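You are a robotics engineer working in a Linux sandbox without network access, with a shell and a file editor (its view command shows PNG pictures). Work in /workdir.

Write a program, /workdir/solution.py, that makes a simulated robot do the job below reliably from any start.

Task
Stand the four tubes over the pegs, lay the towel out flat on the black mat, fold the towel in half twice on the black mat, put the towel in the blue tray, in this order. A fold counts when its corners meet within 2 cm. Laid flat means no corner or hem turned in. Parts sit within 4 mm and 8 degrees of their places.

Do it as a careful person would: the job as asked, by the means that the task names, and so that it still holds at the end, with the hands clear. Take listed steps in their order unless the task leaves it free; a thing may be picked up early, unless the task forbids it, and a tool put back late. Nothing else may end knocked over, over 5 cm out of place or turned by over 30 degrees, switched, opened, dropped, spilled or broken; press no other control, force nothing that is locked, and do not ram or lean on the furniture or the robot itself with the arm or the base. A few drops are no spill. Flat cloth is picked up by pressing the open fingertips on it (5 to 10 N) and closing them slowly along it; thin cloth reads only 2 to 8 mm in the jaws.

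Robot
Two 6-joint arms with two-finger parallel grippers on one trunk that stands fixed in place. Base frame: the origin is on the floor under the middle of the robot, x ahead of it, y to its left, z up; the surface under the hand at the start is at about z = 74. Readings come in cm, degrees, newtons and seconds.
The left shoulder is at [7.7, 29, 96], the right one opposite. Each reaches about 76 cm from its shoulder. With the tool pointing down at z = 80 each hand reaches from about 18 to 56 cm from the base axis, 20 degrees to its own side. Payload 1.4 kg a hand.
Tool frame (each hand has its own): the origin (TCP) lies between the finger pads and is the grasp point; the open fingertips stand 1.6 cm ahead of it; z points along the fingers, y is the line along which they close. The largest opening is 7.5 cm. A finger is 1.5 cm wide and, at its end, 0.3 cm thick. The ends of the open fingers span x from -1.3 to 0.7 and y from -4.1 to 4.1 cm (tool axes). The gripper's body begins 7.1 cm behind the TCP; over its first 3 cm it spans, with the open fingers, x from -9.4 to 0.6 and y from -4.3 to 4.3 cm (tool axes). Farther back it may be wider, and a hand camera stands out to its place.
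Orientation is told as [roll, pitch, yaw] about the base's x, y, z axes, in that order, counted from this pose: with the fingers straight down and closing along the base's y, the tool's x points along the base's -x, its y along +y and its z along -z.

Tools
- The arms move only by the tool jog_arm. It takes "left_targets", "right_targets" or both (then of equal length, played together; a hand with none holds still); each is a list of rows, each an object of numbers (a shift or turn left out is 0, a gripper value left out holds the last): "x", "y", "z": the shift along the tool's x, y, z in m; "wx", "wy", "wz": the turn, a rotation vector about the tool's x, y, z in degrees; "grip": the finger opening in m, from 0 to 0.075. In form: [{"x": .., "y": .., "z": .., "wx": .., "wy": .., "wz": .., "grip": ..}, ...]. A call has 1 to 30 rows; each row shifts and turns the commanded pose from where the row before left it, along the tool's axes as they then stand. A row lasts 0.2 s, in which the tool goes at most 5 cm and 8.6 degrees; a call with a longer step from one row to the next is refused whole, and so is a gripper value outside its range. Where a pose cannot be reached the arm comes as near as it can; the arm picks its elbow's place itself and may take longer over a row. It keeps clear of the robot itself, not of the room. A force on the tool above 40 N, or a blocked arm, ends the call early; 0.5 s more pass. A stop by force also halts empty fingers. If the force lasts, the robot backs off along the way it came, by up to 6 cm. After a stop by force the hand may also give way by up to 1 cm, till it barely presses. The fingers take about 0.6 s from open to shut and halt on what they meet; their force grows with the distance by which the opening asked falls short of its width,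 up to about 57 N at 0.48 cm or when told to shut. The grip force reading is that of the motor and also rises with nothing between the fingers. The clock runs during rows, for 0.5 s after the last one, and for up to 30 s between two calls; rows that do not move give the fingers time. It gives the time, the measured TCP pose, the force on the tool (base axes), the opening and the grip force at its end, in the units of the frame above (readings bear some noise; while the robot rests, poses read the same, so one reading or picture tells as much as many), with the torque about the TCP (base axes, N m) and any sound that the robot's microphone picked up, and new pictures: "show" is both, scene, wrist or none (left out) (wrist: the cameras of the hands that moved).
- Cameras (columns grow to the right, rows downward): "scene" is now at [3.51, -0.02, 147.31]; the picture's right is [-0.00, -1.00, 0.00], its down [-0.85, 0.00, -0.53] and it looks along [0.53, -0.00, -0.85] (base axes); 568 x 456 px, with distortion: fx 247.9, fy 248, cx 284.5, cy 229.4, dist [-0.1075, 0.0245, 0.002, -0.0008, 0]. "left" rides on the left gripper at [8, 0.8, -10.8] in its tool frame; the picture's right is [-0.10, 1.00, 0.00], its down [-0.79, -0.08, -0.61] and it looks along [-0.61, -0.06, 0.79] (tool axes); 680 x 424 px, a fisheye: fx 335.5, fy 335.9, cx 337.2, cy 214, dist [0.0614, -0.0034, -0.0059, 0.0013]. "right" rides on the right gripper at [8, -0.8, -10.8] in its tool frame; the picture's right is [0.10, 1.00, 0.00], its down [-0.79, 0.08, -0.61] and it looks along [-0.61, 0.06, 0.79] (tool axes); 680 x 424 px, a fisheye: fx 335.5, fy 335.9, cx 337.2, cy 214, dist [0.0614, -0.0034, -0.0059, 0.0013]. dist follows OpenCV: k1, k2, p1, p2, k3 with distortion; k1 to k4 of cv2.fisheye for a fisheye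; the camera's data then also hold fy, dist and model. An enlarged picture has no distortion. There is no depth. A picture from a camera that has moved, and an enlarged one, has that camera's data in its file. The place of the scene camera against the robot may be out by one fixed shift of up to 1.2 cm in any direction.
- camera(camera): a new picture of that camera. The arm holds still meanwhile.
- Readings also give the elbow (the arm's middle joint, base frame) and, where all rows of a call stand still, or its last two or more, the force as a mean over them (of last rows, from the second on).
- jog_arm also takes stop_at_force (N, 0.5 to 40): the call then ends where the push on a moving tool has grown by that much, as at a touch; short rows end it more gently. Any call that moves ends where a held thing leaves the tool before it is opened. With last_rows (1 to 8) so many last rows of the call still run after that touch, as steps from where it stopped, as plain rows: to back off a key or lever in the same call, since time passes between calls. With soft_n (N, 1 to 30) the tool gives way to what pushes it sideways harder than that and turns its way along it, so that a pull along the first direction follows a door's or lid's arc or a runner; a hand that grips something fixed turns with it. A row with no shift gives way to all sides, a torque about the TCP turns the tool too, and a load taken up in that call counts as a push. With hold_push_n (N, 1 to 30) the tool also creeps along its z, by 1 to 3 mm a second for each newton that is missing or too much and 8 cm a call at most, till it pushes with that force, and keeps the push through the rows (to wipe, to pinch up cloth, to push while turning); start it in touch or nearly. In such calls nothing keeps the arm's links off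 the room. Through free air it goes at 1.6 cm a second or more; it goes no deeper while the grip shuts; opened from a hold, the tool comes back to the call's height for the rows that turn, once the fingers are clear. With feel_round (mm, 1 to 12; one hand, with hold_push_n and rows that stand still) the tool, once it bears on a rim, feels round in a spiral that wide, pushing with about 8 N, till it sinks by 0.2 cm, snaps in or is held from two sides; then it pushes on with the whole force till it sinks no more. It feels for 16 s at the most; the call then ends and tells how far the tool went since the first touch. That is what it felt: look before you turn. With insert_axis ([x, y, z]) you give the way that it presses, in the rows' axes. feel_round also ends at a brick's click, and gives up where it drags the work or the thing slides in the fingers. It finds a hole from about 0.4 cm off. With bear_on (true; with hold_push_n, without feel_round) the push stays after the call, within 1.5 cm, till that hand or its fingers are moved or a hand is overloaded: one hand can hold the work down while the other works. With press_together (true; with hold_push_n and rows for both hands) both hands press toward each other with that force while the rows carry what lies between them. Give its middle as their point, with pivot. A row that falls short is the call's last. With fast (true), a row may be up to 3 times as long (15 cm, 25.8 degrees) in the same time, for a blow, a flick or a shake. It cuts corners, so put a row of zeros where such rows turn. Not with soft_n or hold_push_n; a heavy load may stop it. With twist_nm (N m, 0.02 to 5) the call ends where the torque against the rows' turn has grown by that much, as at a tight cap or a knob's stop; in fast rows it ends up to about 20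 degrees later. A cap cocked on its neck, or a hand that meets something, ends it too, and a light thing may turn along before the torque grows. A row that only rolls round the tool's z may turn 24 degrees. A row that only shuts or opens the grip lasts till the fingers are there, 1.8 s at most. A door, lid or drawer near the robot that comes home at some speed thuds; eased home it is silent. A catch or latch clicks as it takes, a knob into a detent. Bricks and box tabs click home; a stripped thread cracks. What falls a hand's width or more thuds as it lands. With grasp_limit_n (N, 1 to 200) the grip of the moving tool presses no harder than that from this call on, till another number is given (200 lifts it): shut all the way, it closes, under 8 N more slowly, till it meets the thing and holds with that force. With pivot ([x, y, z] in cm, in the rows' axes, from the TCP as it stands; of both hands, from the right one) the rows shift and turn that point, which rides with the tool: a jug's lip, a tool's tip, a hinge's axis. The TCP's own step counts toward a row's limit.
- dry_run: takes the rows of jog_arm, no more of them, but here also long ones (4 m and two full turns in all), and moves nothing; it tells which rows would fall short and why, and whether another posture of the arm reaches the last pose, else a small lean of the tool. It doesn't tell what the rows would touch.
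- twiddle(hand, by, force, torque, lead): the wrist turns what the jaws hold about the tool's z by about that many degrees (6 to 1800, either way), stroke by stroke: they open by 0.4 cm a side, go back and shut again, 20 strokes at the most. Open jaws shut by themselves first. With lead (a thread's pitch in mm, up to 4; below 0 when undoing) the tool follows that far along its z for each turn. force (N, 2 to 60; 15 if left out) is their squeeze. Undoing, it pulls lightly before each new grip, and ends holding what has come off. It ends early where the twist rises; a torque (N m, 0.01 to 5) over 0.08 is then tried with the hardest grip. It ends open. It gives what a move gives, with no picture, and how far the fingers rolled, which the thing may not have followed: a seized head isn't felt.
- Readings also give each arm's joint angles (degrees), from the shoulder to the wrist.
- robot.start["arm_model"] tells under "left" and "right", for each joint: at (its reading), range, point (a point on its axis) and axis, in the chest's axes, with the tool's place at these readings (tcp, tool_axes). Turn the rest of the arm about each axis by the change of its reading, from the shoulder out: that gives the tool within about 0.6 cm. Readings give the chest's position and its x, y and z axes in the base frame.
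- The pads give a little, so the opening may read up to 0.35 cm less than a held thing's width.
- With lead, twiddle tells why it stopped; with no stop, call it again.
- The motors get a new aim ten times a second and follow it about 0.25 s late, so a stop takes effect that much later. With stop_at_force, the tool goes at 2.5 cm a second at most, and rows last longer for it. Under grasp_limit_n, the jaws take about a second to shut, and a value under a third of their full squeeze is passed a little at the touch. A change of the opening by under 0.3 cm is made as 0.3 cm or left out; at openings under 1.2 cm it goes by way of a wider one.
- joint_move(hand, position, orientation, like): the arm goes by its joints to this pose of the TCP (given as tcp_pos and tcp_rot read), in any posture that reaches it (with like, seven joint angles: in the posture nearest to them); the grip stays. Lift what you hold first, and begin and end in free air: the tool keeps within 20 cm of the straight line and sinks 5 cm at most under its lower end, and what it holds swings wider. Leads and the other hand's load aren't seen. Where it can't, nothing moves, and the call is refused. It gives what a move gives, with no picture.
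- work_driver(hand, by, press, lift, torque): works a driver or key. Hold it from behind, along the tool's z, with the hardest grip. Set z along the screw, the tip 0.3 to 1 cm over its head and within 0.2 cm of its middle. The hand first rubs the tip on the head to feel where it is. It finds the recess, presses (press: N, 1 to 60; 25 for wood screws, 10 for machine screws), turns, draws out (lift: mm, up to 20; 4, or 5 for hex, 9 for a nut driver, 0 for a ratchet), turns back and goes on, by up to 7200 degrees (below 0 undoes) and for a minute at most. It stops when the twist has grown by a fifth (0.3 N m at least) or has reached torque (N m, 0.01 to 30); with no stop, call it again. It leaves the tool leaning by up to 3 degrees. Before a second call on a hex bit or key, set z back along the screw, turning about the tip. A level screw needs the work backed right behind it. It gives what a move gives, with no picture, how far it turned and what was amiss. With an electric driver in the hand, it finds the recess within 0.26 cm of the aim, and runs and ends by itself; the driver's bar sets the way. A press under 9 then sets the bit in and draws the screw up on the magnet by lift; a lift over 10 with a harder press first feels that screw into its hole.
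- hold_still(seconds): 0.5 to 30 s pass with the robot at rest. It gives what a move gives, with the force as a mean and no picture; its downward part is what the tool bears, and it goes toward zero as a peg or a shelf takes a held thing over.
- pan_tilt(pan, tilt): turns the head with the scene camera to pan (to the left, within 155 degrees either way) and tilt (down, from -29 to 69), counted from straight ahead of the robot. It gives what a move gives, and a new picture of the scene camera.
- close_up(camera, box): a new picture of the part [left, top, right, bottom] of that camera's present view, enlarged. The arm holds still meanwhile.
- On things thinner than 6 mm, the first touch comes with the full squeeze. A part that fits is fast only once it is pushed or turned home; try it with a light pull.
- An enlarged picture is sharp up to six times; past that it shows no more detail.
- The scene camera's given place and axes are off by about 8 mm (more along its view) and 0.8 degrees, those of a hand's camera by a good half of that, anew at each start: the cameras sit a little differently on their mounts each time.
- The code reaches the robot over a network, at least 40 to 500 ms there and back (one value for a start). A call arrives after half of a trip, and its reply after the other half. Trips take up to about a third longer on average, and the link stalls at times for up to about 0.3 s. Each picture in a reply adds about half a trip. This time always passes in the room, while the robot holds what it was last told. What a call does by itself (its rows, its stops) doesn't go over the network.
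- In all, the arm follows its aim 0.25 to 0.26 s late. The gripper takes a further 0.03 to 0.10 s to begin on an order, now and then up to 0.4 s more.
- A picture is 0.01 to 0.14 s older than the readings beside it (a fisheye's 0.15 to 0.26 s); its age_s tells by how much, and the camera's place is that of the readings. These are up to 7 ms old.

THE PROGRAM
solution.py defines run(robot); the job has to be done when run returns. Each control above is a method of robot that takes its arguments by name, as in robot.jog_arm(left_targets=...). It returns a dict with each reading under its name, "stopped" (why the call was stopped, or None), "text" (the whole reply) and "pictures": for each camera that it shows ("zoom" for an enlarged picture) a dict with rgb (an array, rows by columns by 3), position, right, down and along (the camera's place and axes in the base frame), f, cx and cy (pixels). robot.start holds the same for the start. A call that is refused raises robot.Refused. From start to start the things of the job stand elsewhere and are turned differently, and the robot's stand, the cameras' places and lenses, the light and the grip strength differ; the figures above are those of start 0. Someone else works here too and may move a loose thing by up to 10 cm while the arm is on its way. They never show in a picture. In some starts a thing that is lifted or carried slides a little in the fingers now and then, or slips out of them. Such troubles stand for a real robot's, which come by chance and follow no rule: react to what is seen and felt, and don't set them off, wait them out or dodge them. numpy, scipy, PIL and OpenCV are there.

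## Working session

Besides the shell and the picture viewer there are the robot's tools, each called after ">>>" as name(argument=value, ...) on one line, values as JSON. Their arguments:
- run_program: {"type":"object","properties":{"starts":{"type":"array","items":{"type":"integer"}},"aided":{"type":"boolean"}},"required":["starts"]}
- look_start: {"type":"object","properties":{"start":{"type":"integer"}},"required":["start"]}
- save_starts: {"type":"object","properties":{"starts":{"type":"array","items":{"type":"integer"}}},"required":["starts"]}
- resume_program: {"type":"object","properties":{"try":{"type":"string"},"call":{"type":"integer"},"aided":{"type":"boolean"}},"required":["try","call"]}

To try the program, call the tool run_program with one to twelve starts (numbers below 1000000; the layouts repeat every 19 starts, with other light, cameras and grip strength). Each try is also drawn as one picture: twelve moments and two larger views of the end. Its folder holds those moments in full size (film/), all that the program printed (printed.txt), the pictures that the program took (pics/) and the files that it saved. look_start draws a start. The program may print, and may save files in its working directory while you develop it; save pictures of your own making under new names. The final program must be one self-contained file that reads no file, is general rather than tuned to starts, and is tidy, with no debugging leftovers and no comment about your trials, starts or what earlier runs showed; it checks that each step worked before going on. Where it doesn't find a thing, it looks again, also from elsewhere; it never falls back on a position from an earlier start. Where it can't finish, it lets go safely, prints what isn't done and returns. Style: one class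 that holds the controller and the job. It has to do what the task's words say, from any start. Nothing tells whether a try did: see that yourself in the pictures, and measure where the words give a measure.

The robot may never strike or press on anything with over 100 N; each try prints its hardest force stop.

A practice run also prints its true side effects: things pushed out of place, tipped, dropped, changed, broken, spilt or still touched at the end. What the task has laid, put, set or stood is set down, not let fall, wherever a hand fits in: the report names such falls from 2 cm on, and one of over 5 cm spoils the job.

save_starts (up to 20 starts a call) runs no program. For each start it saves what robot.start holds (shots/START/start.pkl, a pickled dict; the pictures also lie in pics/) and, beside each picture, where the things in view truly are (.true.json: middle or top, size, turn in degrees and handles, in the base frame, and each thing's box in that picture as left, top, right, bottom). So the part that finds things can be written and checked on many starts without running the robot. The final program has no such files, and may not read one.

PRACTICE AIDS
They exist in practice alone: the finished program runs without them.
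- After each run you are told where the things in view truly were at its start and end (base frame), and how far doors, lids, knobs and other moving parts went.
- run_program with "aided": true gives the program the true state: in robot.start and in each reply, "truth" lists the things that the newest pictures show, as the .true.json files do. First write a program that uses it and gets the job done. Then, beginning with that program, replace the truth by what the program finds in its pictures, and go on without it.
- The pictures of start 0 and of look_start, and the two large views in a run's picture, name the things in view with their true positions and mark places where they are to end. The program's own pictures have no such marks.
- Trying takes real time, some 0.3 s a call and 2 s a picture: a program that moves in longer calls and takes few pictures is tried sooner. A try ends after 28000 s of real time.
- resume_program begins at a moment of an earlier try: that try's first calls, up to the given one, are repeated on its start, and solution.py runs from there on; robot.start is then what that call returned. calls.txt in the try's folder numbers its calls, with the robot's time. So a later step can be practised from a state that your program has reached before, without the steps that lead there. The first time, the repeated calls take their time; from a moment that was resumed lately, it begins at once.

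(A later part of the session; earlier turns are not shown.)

```bash
cd /workdir; ls; ls src; wc -l src/*.py; ls -d runs/149* 2>/dev/null | head -20; ls -d */149* | head
```

```text
dev
old
pics
runs
shots
solution.py
src
src_bak_0545
src_bak_0800
src_bak_0900
start0
a_head.py
b_geom.py
c_motion.py
d_cam.py
e_tubes_see.py
f_tubes.py
g_cloth_see.py
h_cloth.py
i_fold.py
j_run.py
   123 src/a_head.py
   191 src/b_geom.py
   142 src/c_motion.py
   220 src/d_cam.py
   126 src/e_tubes_see.py
   169 src/f_tubes.py
   233 src/g_cloth_see.py
   365 src/h_cloth.py
   212 src/i_fold.py
     4 src/j_run.py
  1785 total
runs/149_start180
runs/149_start181
runs/149_start182
runs/149_start183
runs/149_start184
runs/149_start185
runs/149_start186
runs/149_start187
runs/149_start188
runs/149_start189
runs/149_start190
runs/149_start191
runs/149_start180
runs/149_start181
runs/149_start182
runs/149_start183
runs/149_start184
runs/149_start185
runs/149_start186
runs/149_start187
runs/149_start188
runs/149_start189
```

```bash
cd /workdir; python3 dev/r4.py '149*' 2>&1 | head -60
```

```text
==== 180 tubes at 267.2
== 180.0 t=491.1 passes 4  0293 near (29.4,20.1) (29.8,-13.0) far (54.9,19.7) (55.3,-13.2) miss [ 0.38  0.2  -0.26 -0.53]
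  fold1 0337 mv ( 0.0, 0.3) (-0.1,-0.2) | err (-0.6,-1.2,-0.1) (-0.7, 0.1,-0.2) | off (-0.1,-0.3) (-0.8, 0.4) 440
      drag ('r', '0.9, 0.0')
  fold1 0352 mv ( 0.0, 0.3) (-0.1,-0.1) | err (-0.6,-1.2,-0.1) ( 0.3,-0.4,-0.1) | off (-0.0,-0.2) (-0.1, 0.2) 449
  fold2 0403 ( 0.4,-0.9, 0.1) (-0.7, 1.1, 0.4) ( 0.1, 0.9, 0.4) | 2.3 2.3 | est 2.2 u 0.44 223 tip ( 0.0, 0.8) hid ( 0.0, 0.4) ( 0.1,-0.3)
      drag ('r', '-0.2, -0.5')
  fold2 0417 ( 0.2,-1.1,-0.1) (-1.0, 0.8, 0.5) (-0.3, 0.6, 0.5) | 2.2 2.3 | est 2.2 u 0.45 223 tip (-0.3, 0.5) hid ( 0.0, 0.4) ( 0.1,-0.3)
      drag ('r', '-0.1, -0.4')
  fold2 0431 ( 0.2,-1.3, 0.0) (-1.1, 0.5, 0.5) (-0.6, 0.3, 0.6) | 2.2 2.3 | est 1.6 u 0.46 223 tip (-0.6, 0.2) hid ( 0.0, 0.4) ( 0.1,-0.3)
  tray  0451 ( 0.3,-1.3, 0.0) (-1.1, 0.7, 0.4) (-0.7, 0.4, 0.5) | 2.4 2.5 | est 2.6 u 0.59 234 tip (-0.9, 0.7)
      drag ('l', '0.3, -0.7')
  tray  0464 ( 0.3,-1.4, 0.0) (-1.1, 0.6, 0.4) (-0.8, 0.3, 0.5) | 2.4 2.5 | est 2.0 u 0.54 234 tip (-0.9, 0.6)
      drag ('l', '1.0, -1.1')
  tray  0479 ( 0.1,-0.7,-0.5) (-1.1, 0.4, 0.2) (-1.0, 0.2, 0.3) | 1.6 1.8 | est 0.1 u 0.61 227 tip (-1.0, 0.5)
    BLOCKED stopped in row 4 (left hand): the held thing left the tool; the commanded pose is  1028.7
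== 180.1 t=1387.3 passes 10  0799 near (31.4,19.9) (30.4,-13.0) far (56.8,19.6) (55.7,-13.8) miss [0.52 0.29 0.17 0.46]
  fold1 0841 mv (-0.3, 0.2) ( 0.5,-0.7) | err (-0.1,-0.7, 1.3) ( 1.2,-0.7, 0.8) | off (-0.4, 0.1) ( 0.2,-0.1) 445
  fold2 0893 ( 1.1,-0.6, 0.8) (-0.5,-0.0, 0.0) (-0.1, 0.7, 0.4) | 1.8 1.9 | est 2.2 u 0.56 222 tip (-0.3, 0.6) hid ( 0.2,-0.1) ( 0.6,-1.0)
      drag ('r', '0.6, -0.7')
  fold2 0907 ( 1.2,-0.8, 0.7) (-0.2,-0.5, 0.1) ( 0.4, 0.1, 0.6) | 1.4 1.6 | est 1.2 u 0.42 222 tip ( 0.1, 0.0) hid ( 0.2,-0.1) ( 0.6,-1.0)
  tray  0929 ( 1.3,-0.1, 0.9) (-0.1, 0.6, 0.2) (-0.0, 1.8, 0.4) | 2.3 2.4 | est 2.0 u 0.41 231 tip (-0.4, 2.0)
      drag ('l', '0.1, -1.1')
  tray  0944 ( 1.3,-0.1, 0.9) (-0.1, 0.6, 0.2) (-0.1, 1.8, 0.4) | 2.4 2.4 | est 2.0 u 0.37 231 tip (-0.3, 1.9)
      drag ('l', '0.2, -1.1')
  tray  0959 ( 1.5, 0.0, 1.0) ( 0.0, 0.2, 0.2) (-0.1, 1.4, 0.4) | 2.1 2.2 | est 1.1 u 0.44 225 tip (-0.4, 1.6)
==== 181 tubes at 228.8
== 181.0 t=944.3 passes 14  0570 near (30.6,19.7) (29.7,-13.5) far (56.0,18.5) (55.3,-14.9) miss [-0.19  0.42  0.58 -0.08]
  fold1 0615 mv (-0.1, 0.0) ( 0.2,-0.2) | err (-0.6,-1.3, 0.3) (-0.4,-0.7, 0.1) | off (-0.1, 0.2) (-0.6,-0.1) 451
      drag ('r', '0.6, 0.0')
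  fold1 0629 mv (-0.1, 0.0) ( 0.1,-0.2) | err (-0.6,-1.3, 0.3) ( 0.5,-1.0, 0.0) | off (-0.1, 0.2) (-0.1,-0.1) 448
  fold2 0683 ( 0.2,-0.9, 0.0) (-0.4,-0.7, 0.6) ( 0.2,-0.4, 1.4) | 0.9 1.5 | est 1.0 u 0.43 238 tip (-0.1,-0.5) hid ( 0.1,-0.1) ( 0.2,-1.1)
  fold2 0701 ( 0.2,-0.9, 0.0) (-0.4,-0.7, 0.6) ( 0.2,-0.5, 1.4) | 0.9 1.5 | est 1.0 u 0.47 236 tip (-0.1,-0.5) hid ( 0.1,-0.1) ( 0.2,-1.1)
  tray  0722 (-0.1,-0.8, 0.2) (-0.4,-0.2, 0.8) (-1.8, 1.9, 0.8) | 3.2 3.2 | est 3.6 u 0.75 246 tip (-2.1, 2.3)
      drag ('l', '2.3, -1.1')
  tray  0737 (-0.1,-0.3, 0.9) (-0.5,-0.2, 0.9) (-2.0, 1.7, 0.6) | 2.8 2.8 | est 1.7 u 0.67 227 tip (-2.3, 2.1)
      drag ('l', '1.3, -1.0')
  tray  0752 (-0.3,-0.3, 1.6) (-0.7, 0.0, 1.7) (-2.5, 1.0, 0.4) | 2.7 2.8 | est 0.7 u 0.99 216 tip (-2.8, 2.1)
== 181.1 t=2012.4 passes 17  1181 near (30.5,19.0) (29.1,-14.1) far (56.0,17.1) (54.4,-16.1) miss [-0.29  0.63  0.62 -0.26]
  fold1 1223 mv ( 0.6, 0.0) ( 1.4,-0.4) | err (-0.2,-3.5, 0.9) ( 2.8,-0.2, 1.4) | off ( 0.2,-0.7) (-1.8, 0.5) 397
    BLOCKED the corners did not meet in the first fold 2070.7
==== 182 tubes at 253.1
== 182.0 t=799.4 passes 9  0437 near (30.6,16.7) (30.3,-16.7) far (56.5,15.6) (56.3,-17.8) miss [-0.21  0.21  0.03 -0.52]
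  fold1 0479 mv ( 0.9, 0.1) ( 1.0,-0.2) | err (-0.3,-0.8, 0.4) (-0.6, 0.0, 0.4) | off ( 0.2, 0.2) (-0.7, 0.6) 450
      drag ('r', '0.7, 0.0')
  fold1 0493 mv ( 0.9, 0.1) ( 1.1,-0.2) | err (-0.3,-0.8, 0.4) (-0.2,-0.0, 0.4) | off ( 0.2, 0.2) (-0.4, 0.6) 450
  fold2 0551 (-0.1,-0.3, 0.2) ( 0.2,-0.5, 0.5) ( 0.3, 0.2, 1.1) | 0.7 1.2 | est 1.5 u 0.46 224 tip ( 0.3,-0.0) hid (-0.2, 0.1) (-0.4,-0.1)
      drag ('r', '-0.5, 0.7')
  fold2 0565 (-0.5,-0.1, 0.0) (-0.3,-0.1, 0.2) (-0.3, 0.6, 0.9) | 0.7 1.2 | est 0.7 u 0.51 220 tip (-0.4, 0.4) hid (-0.3,-0.0) (-0.4,-0.3)
  tray  0583 (-0.5,-0.4, 0.1) (-0.3,-0.2, 0.5) (-0.5, 0.1, 1.2) | 0.6 1.3 | est 0.5 u 0.58 223 tip (-0.7, 0.5)
== 182.1 t=1350.3 passes 6  0761 near (30.7,16.9) (30.0,-16.6) far (56.3,15.7) (55.9,-17.6) miss [ 0.15  0.12  0.44 -0.15]
  fold1 0803 mv ( 1.0, 0.7) ( 0.2, 0.2) | err (-0.2,-1.3, 0.6) (-1.2, 0.5,-0.4) | off ( 0.5,-0.3) (-1.1, 0.9) 450
      drag ('l', '-0.5, 0.0') ('r', '1.1, 0.0')
  fold1 0818 mv ( 1.0, 0.7) ( 0.2, 0.2) | err (-0.3,-1.3, 0.6) ( 0.3,-0.1, 0.2) | off ( 0.4,-0.3) (-0.2, 0.7) 453
  fold2 0868 ( 0.1,-0.1, 0.2) ( 0.2, 0.7, 0.2) ( 0.1, 0.6, 0.7) | 0.8 0.9 | est 0.6 u 0.49 225 tip ( 0.2, 0.3) hid (-0.1, 0.1) (-0.1,-0.0)
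  tray  0892 (-0.2,-0.3, 0.2) ( 0.1, 0.2, 0.3) (-0.1, 0.0, 0.8) | 0.6 0.8 | est 0.3 u 0.57 221 tip (-0.1, 0.3)
== 182.2 t=1921.6 passes 7  1073 near (28.7,17.0) (29.9,-16.4) far (53.8,16.5) (54.9,-16.6) miss [ 0.51  0.28  0.13 -0.32]
  fold1 1118 mv (-0.8, 0.2) (-0.2,-0.2) | err ( 0.8, 0.0, 0.2) (-0.1,-0.7, 0.1) | off ( 1.1, 0.6) (-1.0, 0.3) 432
      drag ('l', '-1.1, -0.5') ('r', '1.0, -0.5')
  fold1 1131 mv (-0.8, 0.2) (-0.1,-0.2) | err (-0.8,-1.0, 0.2) ( 1.1,-1.5,-0.2) | off (-0.4,-0.3) ( 0.1,-0.4) 443
```

```bash
cd /workdir; python3 dev/r4.py '149*' 2>&1 | tail -n +61 | cut -c1-175
```

```text
  fold2 1183 ( 0.9,-1.8,-0.7) ( 1.0,-0.1, 0.0) (-1.9, 5.9,-0.8) | 8.2 8.2 | est 6.2 u 2.08 229 tip ( 2.4, 4.2) hid ( 0.4,-0.2) ( 0.7,-1.4)
    BLOCKED the corners of the twice folded towel do not meet 2084.8
==== 183 tubes at 239.1
== 183.0 t=485.6 passes 5  0291 near (28.4,11.7) (29.8,-21.7) far (54.0,11.9) (55.5,-21.3) miss [ 0.31  0.48  0.18 -0.34]
    BLOCKED stopped in row 2 (left hand): the held thing left the tool; the commanded pose is  507.9
    BLOCKED stopped in row 4 (left hand): the held thing left the tool; the commanded pose is  547.4
== 183.1 t=725.6 passes 3  0431 near (29.6,12.5) (28.9,-20.6) far (55.4,11.4) (54.5,-21.9) miss [ 0.58  0.34  0.49 -0.2 ]
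  fold1 0474 mv (-0.4, 0.2) (-0.1,-0.3) | err (-0.9,-0.7, 0.4) (-0.9, 0.2, 0.0) | off (-0.3, 0.2) (-1.0,-0.1) 428
      drag ('r', '1.0, 0.0')
  fold1 0488 mv (-0.4, 0.1) ( 0.2,-0.1) | err (-0.8,-0.7, 0.4) (-0.3,-0.8, 0.3) | off (-0.4, 0.1) (-0.5,-0.1) 427
  fold2 0542 (-0.6,-0.4, 0.2) ( 0.1, 0.5, 1.4) ( 0.3, 0.9, 1.1) | 1.6 1.8 | est 1.7 u 0.40 215 tip ( 0.2, 0.8) hid ( 0.1, 0.1) (-0.3,-0.9)
      drag ('r', '-0.3, -1.0')
  fold2 0556 (-0.7,-0.8, 0.1) (-0.4,-0.2, 1.2) (-0.3, 0.0, 1.3) | 1.1 1.5 | est 1.1 u 0.39 214 tip (-0.2,-0.2) hid ( 0.1, 0.1) (-0.3,-0.9)
  tray  0576 (-0.9,-0.8, 0.2) (-0.6,-0.3, 1.2) (-0.6, 0.1, 1.1) | 1.2 1.4 | est 1.0 u 0.48 219 tip (-0.6, 0.2)
== 183.2 t=1176.3 passes 5  0713 near (30.1,12.4) (31.6,-20.7) far (55.4,12.6) (57.2,-20.6) miss [ 0.49  0.38  0.1  -0.37]
  fold1 0760 mv (-0.2, 0.1) ( 0.1,-0.0) | err (-0.6,-0.8, 0.5) ( 1.5,-1.2,-0.8) | off ( 0.0, 0.2) ( 1.3,-0.1) 429
      drag ('r', '-1.3, 0.0')
  fold1 0775 mv (-0.2, 0.1) (-0.2,-0.2) | err (-0.5,-1.0, 0.5) (-0.4,-1.1, 0.0) | off ( 0.3, 0.1) (-0.6,-0.2) 439
      drag ('r', '0.6, 0.0')
  fold1 0789 mv (-0.2, 0.1) (-0.2,-0.2) | err (-0.5,-1.0, 0.5) (-0.1,-1.1,-0.2) | off ( 0.3, 0.2) (-0.3,-0.4) 440
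  fold2 0843 (-0.2,-1.2, 0.0) (-0.2,-1.1, 0.9) ( 1.1,-0.9, 0.8) | 1.4 1.6 | est 3.4 u 0.49 221 tip ( 2.8,-1.4) hid (-0.1, 0.3) (-0.2,-0.9)
      drag ('r', '-3.1, 1.3')
  fold2 0858 (-1.7,-0.5,-0.1) (-2.8, 0.2, 0.5) (-1.4, 0.3, 0.6) | 2.8 2.9 | est 2.8 u 0.85 229 tip (-0.3,-0.3) hid (-0.1, 0.2) (-0.2,-1.0)
      drag ('r', '-1.2, 0.2')
  fold2 0872 (-2.5,-0.3, 0.0) (-3.6, 0.5, 0.6) (-2.5, 0.6, 0.7) | 3.6 3.7 | est 3.7 u 1.11 232 tip (-2.1, 0.2) hid (-0.1, 0.3) (-0.2,-0.9)
    BLOCKED the corners of the twice folded towel do not meet 1402.0
== 183.3 t=1946.1 passes 8  1147 near (29.6,12.4) (29.6,-20.9) far (55.3,11.5) (55.5,-21.5) miss [0.32 0.33 0.66 0.07]
  fold1 1187 mv (-0.3, 0.0) ( 0.0, 0.0) | err ( 0.9,-0.8,-0.1) ( 1.4,-0.6,-0.3) | off ( 1.5, 0.3) ( 1.0, 0.0) 441
      drag ('l', '-1.5, 0.0') ('r', '-1.0, 0.0')
  fold1 1202 mv (-0.5,-0.1) ( 0.0, 0.0) | err (-0.6,-0.9, 0.1) ( 0.4,-0.5,-0.1) | off (-0.1, 0.1) (-0.0,-0.2) 448
  fold2 1253 ( 0.0,-0.7, 0.1) (-0.1,-1.9,-0.1) ( 0.4,-0.8, 1.5) | 1.9 2.0 | est 1.8 u 0.68 222 tip ( 0.0,-0.6) hid (-0.1,-0.0) ( 0.1,-1.1)
  tray  1274 ( 0.0,-0.9, 0.0) (-0.2,-1.8, 0.3) (-0.1,-0.8, 1.5) | 1.8 1.8 | est 1.4 u 0.48 232 tip (-0.5,-0.3)
      drag ('l', '0.3, -1.1')
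  tray  1289 (-0.1,-0.8, 0.1) (-0.2,-1.7, 0.3) (-0.2,-0.8, 1.3) | 1.7 1.7 | est 1.4 u 0.46 233 tip (-0.7,-0.3)
==== 184 tubes at 278.4
== 184.0 t=853.4 passes 10  0418 near (29.4,19.9) (29.4,-13.3) far (54.5,19.1) (54.6,-14.0) miss [ 0.34  0.15  0.21 -0.3 ]
  fold1 0459 mv (-0.5, 0.0) ( 0.1,-0.2) | err (-0.2,-0.6, 1.1) (-0.3,-0.1, 1.4) | off ( 0.1,-0.0) (-1.3, 0.4) 422
      drag ('r', '1.3, 0.0')
  fold1 0471 mv (-0.5, 0.0) ( 0.2,-0.2) | err (-0.2,-0.7, 1.0) ( 0.9,-0.6, 1.2) | off ( 0.1,-0.1) (-0.1,-0.0) 432
  fold2 0522 (-0.1,-1.3, 0.6) (-0.3,-0.5, 0.8) ( 0.3, 0.9, 1.2) | 2.2 2.3 | est 2.0 u 0.52 224 tip ( 0.3, 0.7) hid ( 0.1, 0.2) ( 0.2,-0.7)
      drag ('r', '-0.2, -1.0')
  fold2 0534 (-0.1,-1.4, 0.4) (-0.4,-1.2, 0.4) ( 0.2,-0.5, 1.0) | 1.4 1.5 | est 1.6 u 0.43 221 tip ( 0.5,-0.8) hid ( 0.1, 0.2) ( 0.2,-0.7)
      drag ('r', '-0.5, 0.4')
  fold2 0548 (-0.1,-1.4, 0.4) (-0.5,-1.2, 0.4) (-0.3,-0.2, 0.8) | 1.4 1.5 | est 1.6 u 0.38 222 tip (-0.0,-0.4) hid ( 0.1, 0.2) ( 0.2,-0.7)
  tray  0568 ( 0.0,-1.6, 0.3) (-0.3,-1.0, 0.3) (-0.3, 0.2, 0.6) | 1.8 1.8 | est 1.9 u 0.57 231 tip (-0.2, 0.2)
      drag ('l', '0.2, -1.1')
  tray  0582 (-0.0,-1.7, 0.3) (-0.3,-1.1, 0.3) (-0.4, 0.2, 0.6) | 1.9 2.0 | est 1.0 u 0.59 230 tip (-0.2, 0.2)
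== 184.1 t=1449.0 passes 5  0745 near (31.0,19.4) (30.4,-13.6) far (56.3,18.1) (55.8,-15.0) miss [0.47 0.43 0.28 0.04]
  fold1 0786 mv (-0.5, 0.1) (-0.1,-0.2) | err (-0.6,-0.8, 1.2) (-0.0,-1.1, 1.3) | off (-0.4,-0.1) (-1.7,-0.1) 423
      drag ('r', '1.7, 0.0')
  fold1 0800 mv (-0.5, 0.1) ( 0.1,-0.1) | err (-0.6,-1.0, 1.2) ( 1.9,-1.6, 0.8) | off (-0.4,-0.3) ( 0.1,-0.4) 428
  fold2 0849 (-0.1,-1.5, 0.6) (-0.7,-0.3, 0.3) (-0.1, 0.1, 1.0) | 1.6 1.6 | est 1.4 u 0.32 223 tip ( 0.0,-0.1) hid ( 0.1,-0.1) ( 0.4,-1.4)
      drag ('r', '0.1, -0.5')
  fold2 0862 (-0.1,-1.5, 0.6) (-0.8,-0.5, 0.3) (-0.2,-0.1, 1.1) | 1.5 1.6 | est 1.4 u 0.25 221 tip ( 0.0,-0.3) hid ( 0.1,-0.1) ( 0.4,-1.4)
  tray  0886 (-0.3,-1.5, 0.6) (-0.9,-0.4, 0.3) (-0.6, 0.1, 1.1) | 1.6 1.7 | est 1.5 u 0.45 227 tip (-0.4, 0.2)
      drag ('l', '-0.2, -0.6')
  tray  0900 (-0.3,-1.4, 0.5) (-1.0,-0.4, 0.3) (-0.6, 0.2, 1.1) | 1.6 1.7 | est 1.6 u 0.43 228 tip (-0.5, 0.3)
      drag ('l', '0.2, -1.1')
  tray  0914 (-0.3,-1.4, 0.6) (-1.0,-0.4, 0.3) (-0.7, 0.1, 1.1) | 1.5 1.6 | est 1.4 u 0.37 227 tip (-0.5, 0.1)
==== 185 tubes at 223.3
    BLOCKED stopped in row 14 (right hand): the arm was blocked (hand on the other arm); the c 346.6
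    BLOCKED stopped in row 4 (left hand): the held thing left the tool; the commanded pose is  765.5
== 185.0 t=1046.5 passes 17  0636 near (30.2,19.2) (28.9,-13.6) far (55.7,17.7) (54.4,-15.4) miss [0.25 0.62 0.41 0.17]
  fold1 0675 mv ( 0.8, 0.6) (-0.1, 0.0) | err (-0.2,-1.0, 0.5) (-0.6,-0.2, 0.8) | off ( 0.2, 0.4) (-0.8, 0.1) 440
      drag ('r', '0.8, 0.0')
  fold1 0689 mv ( 0.8, 0.6) (-0.1, 0.0) | err (-0.2,-1.0, 0.5) ( 0.1,-0.4, 0.5) | off ( 0.2, 0.4) (-0.2, 0.2) 434
  fold2 0743 ( 0.0,-0.7, 0.5) ( 0.0,-0.8, 1.1) (-0.6, 0.2, 1.9) | 1.2 2.0 | est 1.3 u 0.44 223 tip (-0.6, 0.1) hid ( 0.0,-0.2) (-0.0,-0.9)
  tray  0764 ( 0.0,-0.7, 0.5) ( 0.0,-0.8, 1.1) (-0.6, 0.2, 1.9) | 1.2 2.0 | est 99.0 u 9.00 22 tip (70.2,112.1)
    BLOCKED the corners of the twice folded towel do not meet 1215.3
    BLOCKED stopped in row 5 (right hand): the held thing left the tool; the commanded pose is 1484.2
== 185.1 t=1795.9 passes 9  1107 near (30.6,19.9) (30.6,-13.4) far (56.4,19.2) (56.6,-13.9) miss [-0.17  0.41  0.45 -0.15]
  fold1 1149 mv ( 2.5, 1.3) ( 0.0, 1.1) | err (-0.2,-1.3, 0.4) ( 0.5,-0.7,-0.1) | off ( 0.3,-0.2) ( 0.7, 0.1) 457
      drag ('r', '-0.7, 0.0')
  fold1 1163 mv ( 2.5, 1.3) (-0.1, 1.1) | err (-0.2,-1.3, 0.4) ( 0.1,-0.6, 0.2) | off ( 0.3,-0.2) ( 0.3, 0.0) 456
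  fold2 1218 ( 0.1,-0.5, 0.2) ( 0.1, 0.3, 0.1) ( 0.2, 0.6, 0.6) | 1.1 1.2 | est 1.6 u 0.88 221 tip ( 0.1, 0.8) hid (-0.2, 0.1) ( 0.4,-0.7)
      drag ('r', '0.0, -1.0')
  fold2 1233 ( 0.1,-0.6, 0.2) ( 0.0,-0.2, 0.1) ( 0.2,-0.3, 0.7) | 0.6 0.8 | est 1.0 u 0.60 220 tip ( 0.2,-0.3) hid (-0.2, 0.1) ( 0.4,-0.7)
  tray  1253 ( 0.1,-0.5, 0.3) ( 0.0, 0.1, 0.2) ( 0.0,-0.2, 0.8) | 0.6 0.8 | est 0.6 u 0.73 227 tip (-0.1, 0.2)
==== 186 tubes at 283.6
== 186.0 t=593.1 passes 6  0331 near (31.3,17.5) (31.2,-15.3) far (56.7,17.6) (56.7,-15.3) miss [-0.09  0.08 -0.16  0.23]
  fold1 0375 mv (-0.1, 0.1) (-0.3,-0.1) | err (-1.1,-1.1,-0.6) ( 2.3, 0.3, 0.9) | off (-0.4,-0.2) ( 1.2, 0.6) 426
      drag ('r', '-1.2, 0.0')
  fold1 0389 mv (-0.1, 0.1) (-0.3,-0.1) | err (-1.1,-1.1,-0.6) ( 0.9, 0.4, 0.9) | off (-0.4,-0.2) (-0.0, 0.6) 427
  fold2 0439 ( 0.9, 0.2, 0.4) (-0.7, 0.4, 0.9) ( 0.0, 0.6, 0.9) | 1.6 1.7 | est 1.0 u 0.50 208 tip ( 0.1, 0.6) hid ( 0.2, 0.2) ( 0.4, 0.0)
  fold2 0456 ( 0.9, 0.2, 0.4) (-0.6, 0.4, 0.9) ( 0.0, 0.7, 0.9) | 1.5 1.6 | est 0.9 u 0.54 207 tip (-0.0, 0.8) hid ( 0.2, 0.2) ( 0.4, 0.0)
  tray  0479 ( 1.2, 0.2, 0.7) (-0.1, 0.7, 1.1) ( 0.1, 1.5, 0.8) | 1.7 1.7 | est 1.9 u 0.41 218 tip ( 0.1, 1.7)
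      drag ('l', '-0.3, -1.1')
  tray  0494 ( 1.2, 0.3, 0.7) (-0.2, 0.8, 1.1) ( 0.0, 1.6, 0.9) | 1.8 1.8 | est 1.9 u 0.38 219 tip ( 0.0, 1.8)
      drag ('l', '-0.2, -1.1')
  tray  0508 ( 1.2, 0.3, 0.7) (-0.2, 0.8, 1.1) ( 0.0, 1.6, 0.9) | 1.8 1.8 | est 1.7 u 0.39 217 tip (-0.1, 1.7)
      drag ('l', '0.2, -1.1')
  tray  0522 ( 1.6,-0.1, 0.9) ( 0.2, 0.2, 1.4) ( 0.2, 0.7, 1.1) | 1.6 1.8 | est 1.0 u 0.39 211 tip ( 0.2, 1.0)
    BLOCKED stopped in row 4 (left hand): the held thing left the tool; the commanded pose is  1264.2
==== 187 tubes at 240.3
== 187.0 t=704.1 passes 8  0411 near (27.6,19.4) (27.9,-13.2) far (52.8,18.9) (53.5,-13.9) miss [-0.09  0.25 -0.05 -0.12]
  fold1 0454 mv ( 0.1, 0.2) (-0.1,-0.2) | err (-0.5,-0.2, 1.2) (-0.8,-0.7, 1.0) | off (-0.2, 0.3) (-1.2,-0.2) 424
      drag ('r', '1.2, 0.0')
  fold1 0468 mv ( 0.1, 0.2) ( 0.0, 0.0) | err (-0.5,-0.3, 1.2) ( 0.3,-1.2, 0.3) | off (-0.2, 0.3) (-0.1,-0.4) 427
  fold2 0520 ( 0.0,-1.4, 0.0) (-0.5,-0.1, 0.2) (-0.7, 1.3, 0.4) | 2.8 2.8 | est 2.9 u 0.58 221 tip (-0.6, 1.4) hid (-0.1, 0.2) (-0.0,-1.1)
      drag ('r', '0.6, -1.1')
  fold2 0534 ( 0.0,-1.5, 0.0) (-0.2,-0.5, 0.4) ( 0.2, 0.0, 1.0) | 1.5 1.8 | est 1.7 u 0.22 219 tip ( 0.4,-0.0) hid (-0.1, 0.2) (-0.0,-1.1)
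      drag ('r', '-0.4, -0.4')
  fold2 0548 ( 0.0,-1.5, 0.0) (-0.4,-0.6, 0.3) ( 0.2,-0.3, 0.9) | 1.5 1.5 | est 1.7 u 0.22 218 tip ( 0.2,-0.5) hid (-0.1, 0.2) (-0.0,-1.1)
  tray  0568 (-0.1,-1.3, 0.1) (-0.6,-0.7, 0.1) (-0.3,-0.5, 1.0) | 1.3 1.3 | est 1.2 u 0.56 220 tip (-0.2,-0.1)
    BLOCKED stopped in row 5 (right hand): the force on the tool passed its limit at 40 N (the 1280.2
== 187.1 t=1457.0 passes 9  0852 near (28.3,19.7) (27.9,-13.3) far (53.3,18.6) (52.7,-14.7) miss [ 0.02  0.35 -0.02 -0.13]
  fold1 0893 mv (-0.3, 0.1) (-0.3,-0.1) | err ( 0.1,-0.7, 1.5) ( 0.5,-0.8, 1.1) | off ( 0.2, 0.2) (-0.7,-0.2) 432
      drag ('r', '0.7, 0.0')
  fold1 0906 mv (-0.3, 0.1) (-0.2, 0.0) | err ( 0.1,-0.7, 1.6) ( 0.9,-1.0, 0.5) | off ( 0.2, 0.1) ( 0.0,-0.2) 434
  fold2 0958 ( 0.1,-1.2, 0.5) ( 1.5, 0.8,-0.2) (-0.9, 0.5, 0.6) | 2.4 2.6 | est 2.0 u 0.41 214 tip (-0.5, 0.4) hid (-0.1, 0.1) ( 0.1,-1.0)
      drag ('r', '0.4, -0.6')
  fold2 0973 ( 0.2,-1.2, 0.5) ( 1.6, 0.7,-0.2) (-0.5,-0.0, 1.0) | 2.4 2.5 | est 1.4 u 0.32 210 tip (-0.2,-0.2) hid (-0.1, 0.1) ( 0.1,-1.0)
  tray  0996 ( 0.2,-1.3, 0.5) ( 1.6, 0.4,-0.1) (-0.7,-0.2, 1.1) | 2.4 2.7 | est 1.5 u 0.57 217 tip (-0.5, 0.3)
      drag ('l', '0.8, -1.0')
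  tray  1010 ( 0.3,-1.2, 0.5) ( 1.5, 0.5,-0.1) (-0.7,-0.1, 1.4) | 2.3 2.7 | est 1.5 u 0.55 216 tip (-0.5, 0.3)
      drag ('l', '0.9, -1.0')
  tray  1024 ( 0.5,-0.7, 0.9) ( 1.5, 0.6,-0.1) (-0.6,-0.2, 1.3) | 2.2 2.6 | est 4.5 u 0.54 211 tip (-0.5, 0.2)
      drag ('l', '2.4, 0.2')
  tray  1037 ( 0.6,-0.4, 1.2) ( 1.2, 0.6,-0.2) (-0.6,-0.4, 1.2) | 2.1 2.5 | est 2.9 u 0.73 209 tip (-0.2, 0.1)
    BLOCKED the corners of the twice folded towel do not meet 1717.4
    BLOCKED a pose was out of reach 1804.5
    BLOCKED stopped in row 1 (right hand): the force on the tool passed its limit at 40 N (the 1870.6
==== 188 tubes at 219.2
    BLOCKED stopped in row 5 (right hand): the force on the tool passed its limit at 40 N (the 382.6
== 188.0 t=833.5 passes 11  0544 near (30.4,16.8) (31.7,-16.4) far (55.9,17.8) (56.2,-15.5) miss [0.44 0.14 0.17 0.42]
  fold1 0586 mv (-0.2, 0.0) (-0.7, 0.2) | err (-0.9,-0.3, 1.3) ( 1.5,-0.1, 0.0) | off (-0.4, 0.5) ( 0.4, 0.2) 433
  fold2 0638 ( 1.3, 0.3, 0.2) ( 0.5,-3.1, 0.0) ( 1.4,-2.2, 0.7) | 3.5 3.5 | est 2.7 u 0.76 226 tip ( 1.2,-2.0) hid ( 0.8,-0.3) ( 1.4,-1.0)
      drag ('r', '-0.6, 0.5')
  fold2 0652 ( 0.9, 0.7, 0.2) (-0.0,-2.7, 0.0) ( 0.5,-1.7, 0.5) | 3.5 3.5 | est 2.3 u 0.64 226 tip ( 0.2,-1.4) hid ( 0.8,-0.3) ( 1.4,-1.0)
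    BLOCKED the corners of the twice folded towel do not meet 974.6
== 188.1 t=1208.3 passes 4  0769 near (31.8,16.6) (31.8,-16.5) far (57.4,16.2) (57.4,-17.0) miss [-0.18 -0.03  0.34  0.34]
  fold1 0816 mv ( 0.1, 0.2) ( 0.2, 0.1) | err ( 0.5,-0.7, 0.5) ( 1.5, 0.1, 0.1) | off ( 0.9, 0.2) ( 1.0, 0.6) 424
      drag ('l', '-0.9, 0.0') ('r', '-1.0, 0.0')
  fold1 0830 mv ( 0.1, 0.2) ( 0.2, 0.1) | err (-0.4,-0.6, 0.4) ( 0.4, 0.0, 0.4) | off ( 0.0, 0.2) (-0.1, 0.4) 420
  fold2 0882 ( 0.4,-0.1, 0.2) ( 0.0,-1.0, 0.0) (-0.3,-0.5, 1.3) | 1.0 1.4 | est 0.8 u 0.44 206 tip (-0.1,-0.4) hid ( 0.0, 0.1) ( 0.1,-0.3)
  tray  0905 ( 0.4,-0.1, 0.2) ( 0.1,-0.7, 0.1) (-0.6,-0.8, 1.1) | 1.2 1.5 | est 0.0 u 0.50 215 tip (-0.4,-0.4)
== 188.2 t=1633.9 passes 6  1054 near (32.0,16.7) (32.4,-16.4) far (57.6,16.5) (58.0,-16.8) miss [0.34 0.39 0.5  0.18]
  fold1 1096 mv (-0.2, 0.3) ( 0.0,-0.1) | err (-0.8,-1.1, 0.6) (-0.3,-0.4, 0.7) | off (-0.2,-0.1) (-0.5, 0.1) 438
      drag ('r', '0.5, 0.0')
  fold1 1110 mv (-0.2, 0.3) ( 0.0,-0.1) | err (-0.8,-1.1, 0.6) ( 0.2,-0.6, 0.6) | off (-0.2,-0.1) (-0.1,-0.1) 438
  fold2 1165 ( 0.2,-0.8, 0.3) ( 0.7,-1.8, 0.4) ( 0.2,-1.1, 1.9) | 1.9 2.2 | est 2.1 u 0.91 213 tip ( 0.2,-2.1) hid (-0.1,-0.0) (-0.1,-1.0)
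      drag ('r', '0.1, 1.5')
  fold2 1179 ( 0.2,-0.7, 0.5) ( 0.7,-1.2, 0.5) (-0.1, 0.4, 1.4) | 1.8 2.0 | est 1.8 u 1.26 221 tip (-0.5, 0.2) hid (-0.1,-0.0) (-0.1,-1.0)
      drag ('r', '0.8, -0.6')
  fold2 1191 ( 0.3,-0.8, 0.4) ( 1.4,-1.8, 0.3) ( 0.7,-0.5, 1.4) | 2.3 2.3 | est 2.8 u 0.97 216 tip ( 0.5,-0.1) hid (-0.1,-0.0) (-0.1,-1.0)
    BLOCKED the corners of the twice folded towel do not meet 1811.8
    BLOCKED stopped in row 7 (right hand): the held thing left the tool; the commanded pose is 1894.5
    BLOCKED stopped in row 11 (right hand): the force on the tool passed its limit at 43 N (th 1933.2
    BLOCKED stopped in row 11 (right hand): the arm was blocked; the commanded pose is now the 1981.5
    BLOCKED stopped in row 10 (right hand): the held thing left the tool; the commanded pose i 2019.4
==== 189 tubes at 279.8
== 189.0 t=643.1 passes 7  0368 near (28.9,20.0) (29.6,-13.3) far (54.9,19.9) (55.3,-13.2) miss [ 0.28 -0.07  0.22 -0.18]
  fold1 0412 mv ( 1.2, 0.7) ( 1.0, 0.4) | err ( 0.7,-0.6, 0.3) (-0.5, 0.6,-0.2) | off ( 0.7, 0.3) (-0.6, 0.8) 449
      drag ('l', '-0.7, -0.6') ('r', '0.6, -0.6')
  fold1 0426 mv ( 1.2, 0.7) ( 1.0, 0.4) | err (-0.0,-1.2, 0.4) ( 0.4,-0.3,-0.1) | off ( 0.3,-0.1) ( 0.2, 0.1) 464
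  fold2 0478 ( 0.5,-0.4, 0.0) (-0.2, 0.4, 0.0) ( 1.9, 0.8, 0.5) | 2.1 2.2 | est 1.6 u 0.66 228 tip ( 1.3, 0.7) hid (-0.1, 0.4) ( 0.4,-0.3)
      drag ('r', '-1.1, -0.4')
  fold2 0493 ( 0.4,-0.4, 0.0) (-0.6, 0.4,-0.2) ( 0.5, 0.5, 0.6) | 1.3 1.4 | est 1.5 u 0.80 229 tip (-0.1, 0.3) hid (-0.1, 0.4) ( 0.4,-0.3)
  tray  0514 ( 0.5,-0.7,-0.1) (-0.6, 0.3,-0.3) ( 0.6, 0.5, 0.5) | 1.5 1.5 | est 1.6 u 0.92 232 tip (-0.1, 1.1)
      drag ('l', '-0.3, -0.8')
  tray  0528 ( 0.5,-0.7,-0.1) (-0.7, 0.3,-0.3) ( 0.5, 0.5, 0.5) | 1.6 1.6 | est 1.7 u 0.94 232 tip (-0.1, 1.0)
      drag ('l', '-0.2, -0.7')
  tray  0541 ( 0.5,-0.7,-0.1) (-0.6, 0.3,-0.3) ( 0.5, 0.5, 0.5) | 1.5 1.5 | est 0.9 u 0.92 231 tip (-0.1, 1.0)
    BLOCKED stopped in row 4 (left hand): the force on the tool passed its limit at 40 N (the  1165.8
== 189.1 t=1354.8 passes 8  0767 near (30.5,19.3) (30.4,-14.1) far (55.7,18.7) (55.9,-14.6) miss [ 0.38  0.22  0.38 -0.28]
  fold1 0808 mv (-0.2, 0.4) ( 0.2, 0.1) | err ( 0.8,-0.5,-0.1) ( 1.4,-0.7,-0.3) | off ( 1.0, 0.2) ( 0.7, 0.5) 452
      drag ('l', '-1.0, 0.0') ('r', '-0.7, 0.0')
  fold1 0822 mv (-0.4, 0.4) ( 0.1, 0.0) | err (-0.2,-0.7, 0.4) ( 0.6,-0.7,-0.1) | off (-0.1, 0.2) (-0.1, 0.2) 447
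  fold2 0869 ( 0.7,-0.7, 0.0) (-0.2,-0.2, 0.1) ( 0.6, 0.3, 0.4) | 1.0 1.1 | est 5.2 u 1.56 224 tip ( 4.9,-0.5) hid ( 0.4,-0.1) ( 0.6,-0.8)
    BLOCKED the corners of the twice folded towel do not meet 1520.0
    BLOCKED stopped in row 9 (left hand): the force on the tool passed its limit at 40 N (the  1924.3
==== 190 tubes at 280.8
    BLOCKED stopped in row 4 (right hand): the force on the tool passed its limit at 40 N (the 931.4
== 190.0 t=1417.3 passes 20  0658 near (30.3,17.1) (30.3,-16.1) far (55.8,16.3) (55.6,-16.8) miss [ 0.41  0.67  0.21 -0.31]
  fold1 0700 mv ( 0.0, 0.1) ( 0.0,-0.2) | err ( 0.0,-0.7, 0.1) ( 0.5,-1.3, 0.7) | off ( 0.6, 0.0) (-0.1, 0.1) 433
      drag ('l', '-0.6, 0.0')
  fold1 0713 mv (-0.2, 0.1) ( 0.0,-0.2) | err ( 0.0,-0.9, 0.7) ( 0.5,-1.3, 0.7) | off ( 0.3,-0.1) (-0.2, 0.1) 431
  fold2 0764 ( 0.3,-2.0, 0.4) (-0.2,-1.1, 0.4) (-0.6, 0.3, 0.1) | 2.5 2.5 | est 2.6 u 0.56 219 tip (-0.7, 0.3) hid ( 0.0,-0.2) ( 0.1,-1.0)
      drag ('r', '1.0, -1.1')
  fold2 0778 ( 0.9,-2.7, 0.0) ( 0.8,-2.3, 0.3) ( 0.4,-1.1, 0.0) | 2.8 2.8 | est 2.5 u 0.42 218 tip ( 0.6,-1.3) hid ( 0.0,-0.2) ( 0.1,-1.0)
    BLOCKED the corners of the twice folded towel do not meet 1620.5
== 190.1 t=1937.8 passes 5  0923 near (31.9,16.7) (31.2,-15.8) far (57.4,16.3) (56.6,-16.7) miss [-0.07  0.49 -0.38  0.19]
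  fold1 0969 mv (-0.2, 0.1) ( 0.1,-0.1) | err (-0.6,-0.8, 0.9) ( 1.0,-1.1, 0.2) | off (-0.3, 0.3) ( 0.3,-0.2) 422
  fold2 1024 ( 0.5,-0.8, 0.0) (-0.5,-0.9, 0.4) ( 0.5,-0.2, 2.1) | 1.2 2.2 | est 1.2 u 0.35 224 tip ( 0.1,-0.5) hid (-0.1, 0.0) ( 0.5,-1.0)
  tray  1046 ( 0.1,-0.9, 0.2) (-0.9,-1.2, 0.0) ( 0.1,-1.0, 1.9) | 1.5 2.2 | est 0.6 u 0.56 237 tip (-0.4,-0.8)
==== 191 tubes at 255.3
    BLOCKED stopped in row 3 (right hand): the held thing left the tool; the commanded pose is 323.9
== 191.0 t=659.5 passes 7  0384 near (30.0,11.9) (28.9,-21.1) far (55.7,10.4) (54.3,-22.8) miss [ 0.46  0.12  0.43 -0.53]
  fold1 0429 mv (-0.5, 0.2) ( 0.1, 0.0) | err (-0.7,-1.3, 0.1) ( 0.0,-1.2, 0.0) | off (-0.5,-0.3) (-0.5,-0.3) 444
      drag ('l', '0.5, 0.0') ('r', '0.5, 0.0')
  fold1 0443 mv (-0.5, 0.2) ( 0.1, 0.0) | err (-0.5,-1.3, 0.1) ( 0.4,-1.4, 0.0) | off (-0.3,-0.3) (-0.2,-0.3) 450
  fold2 0494 ( 0.1,-1.5,-0.1) (-0.8,-0.3, 0.6) ( 1.1,-0.2, 0.7) | 1.9 1.9 | est 3.2 u 0.57 218 tip ( 2.3,-0.8) hid ( 0.3,-0.0) ( 0.3,-1.2)
      drag ('r', '-2.6, 0.3')
  fold2 0508 (-1.2,-1.3, 0.0) (-2.3, 0.1, 0.4) (-0.7, 0.3, 0.8) | 2.3 2.3 | est 2.1 u 0.94 229 tip (-0.5,-0.3) hid ( 0.3,-0.0) ( 0.3,-1.2)
    BLOCKED the corners of the twice folded towel do not meet 837.4
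    BLOCKED stopped in row 3 (left hand): the force on the tool passed its limit at 40 N (the  1002.6
    BLOCKED stopped in row 4 (left hand): the held thing left the tool; the commanded pose is  1464.7
    BLOCKED dev abort 2076.3
```

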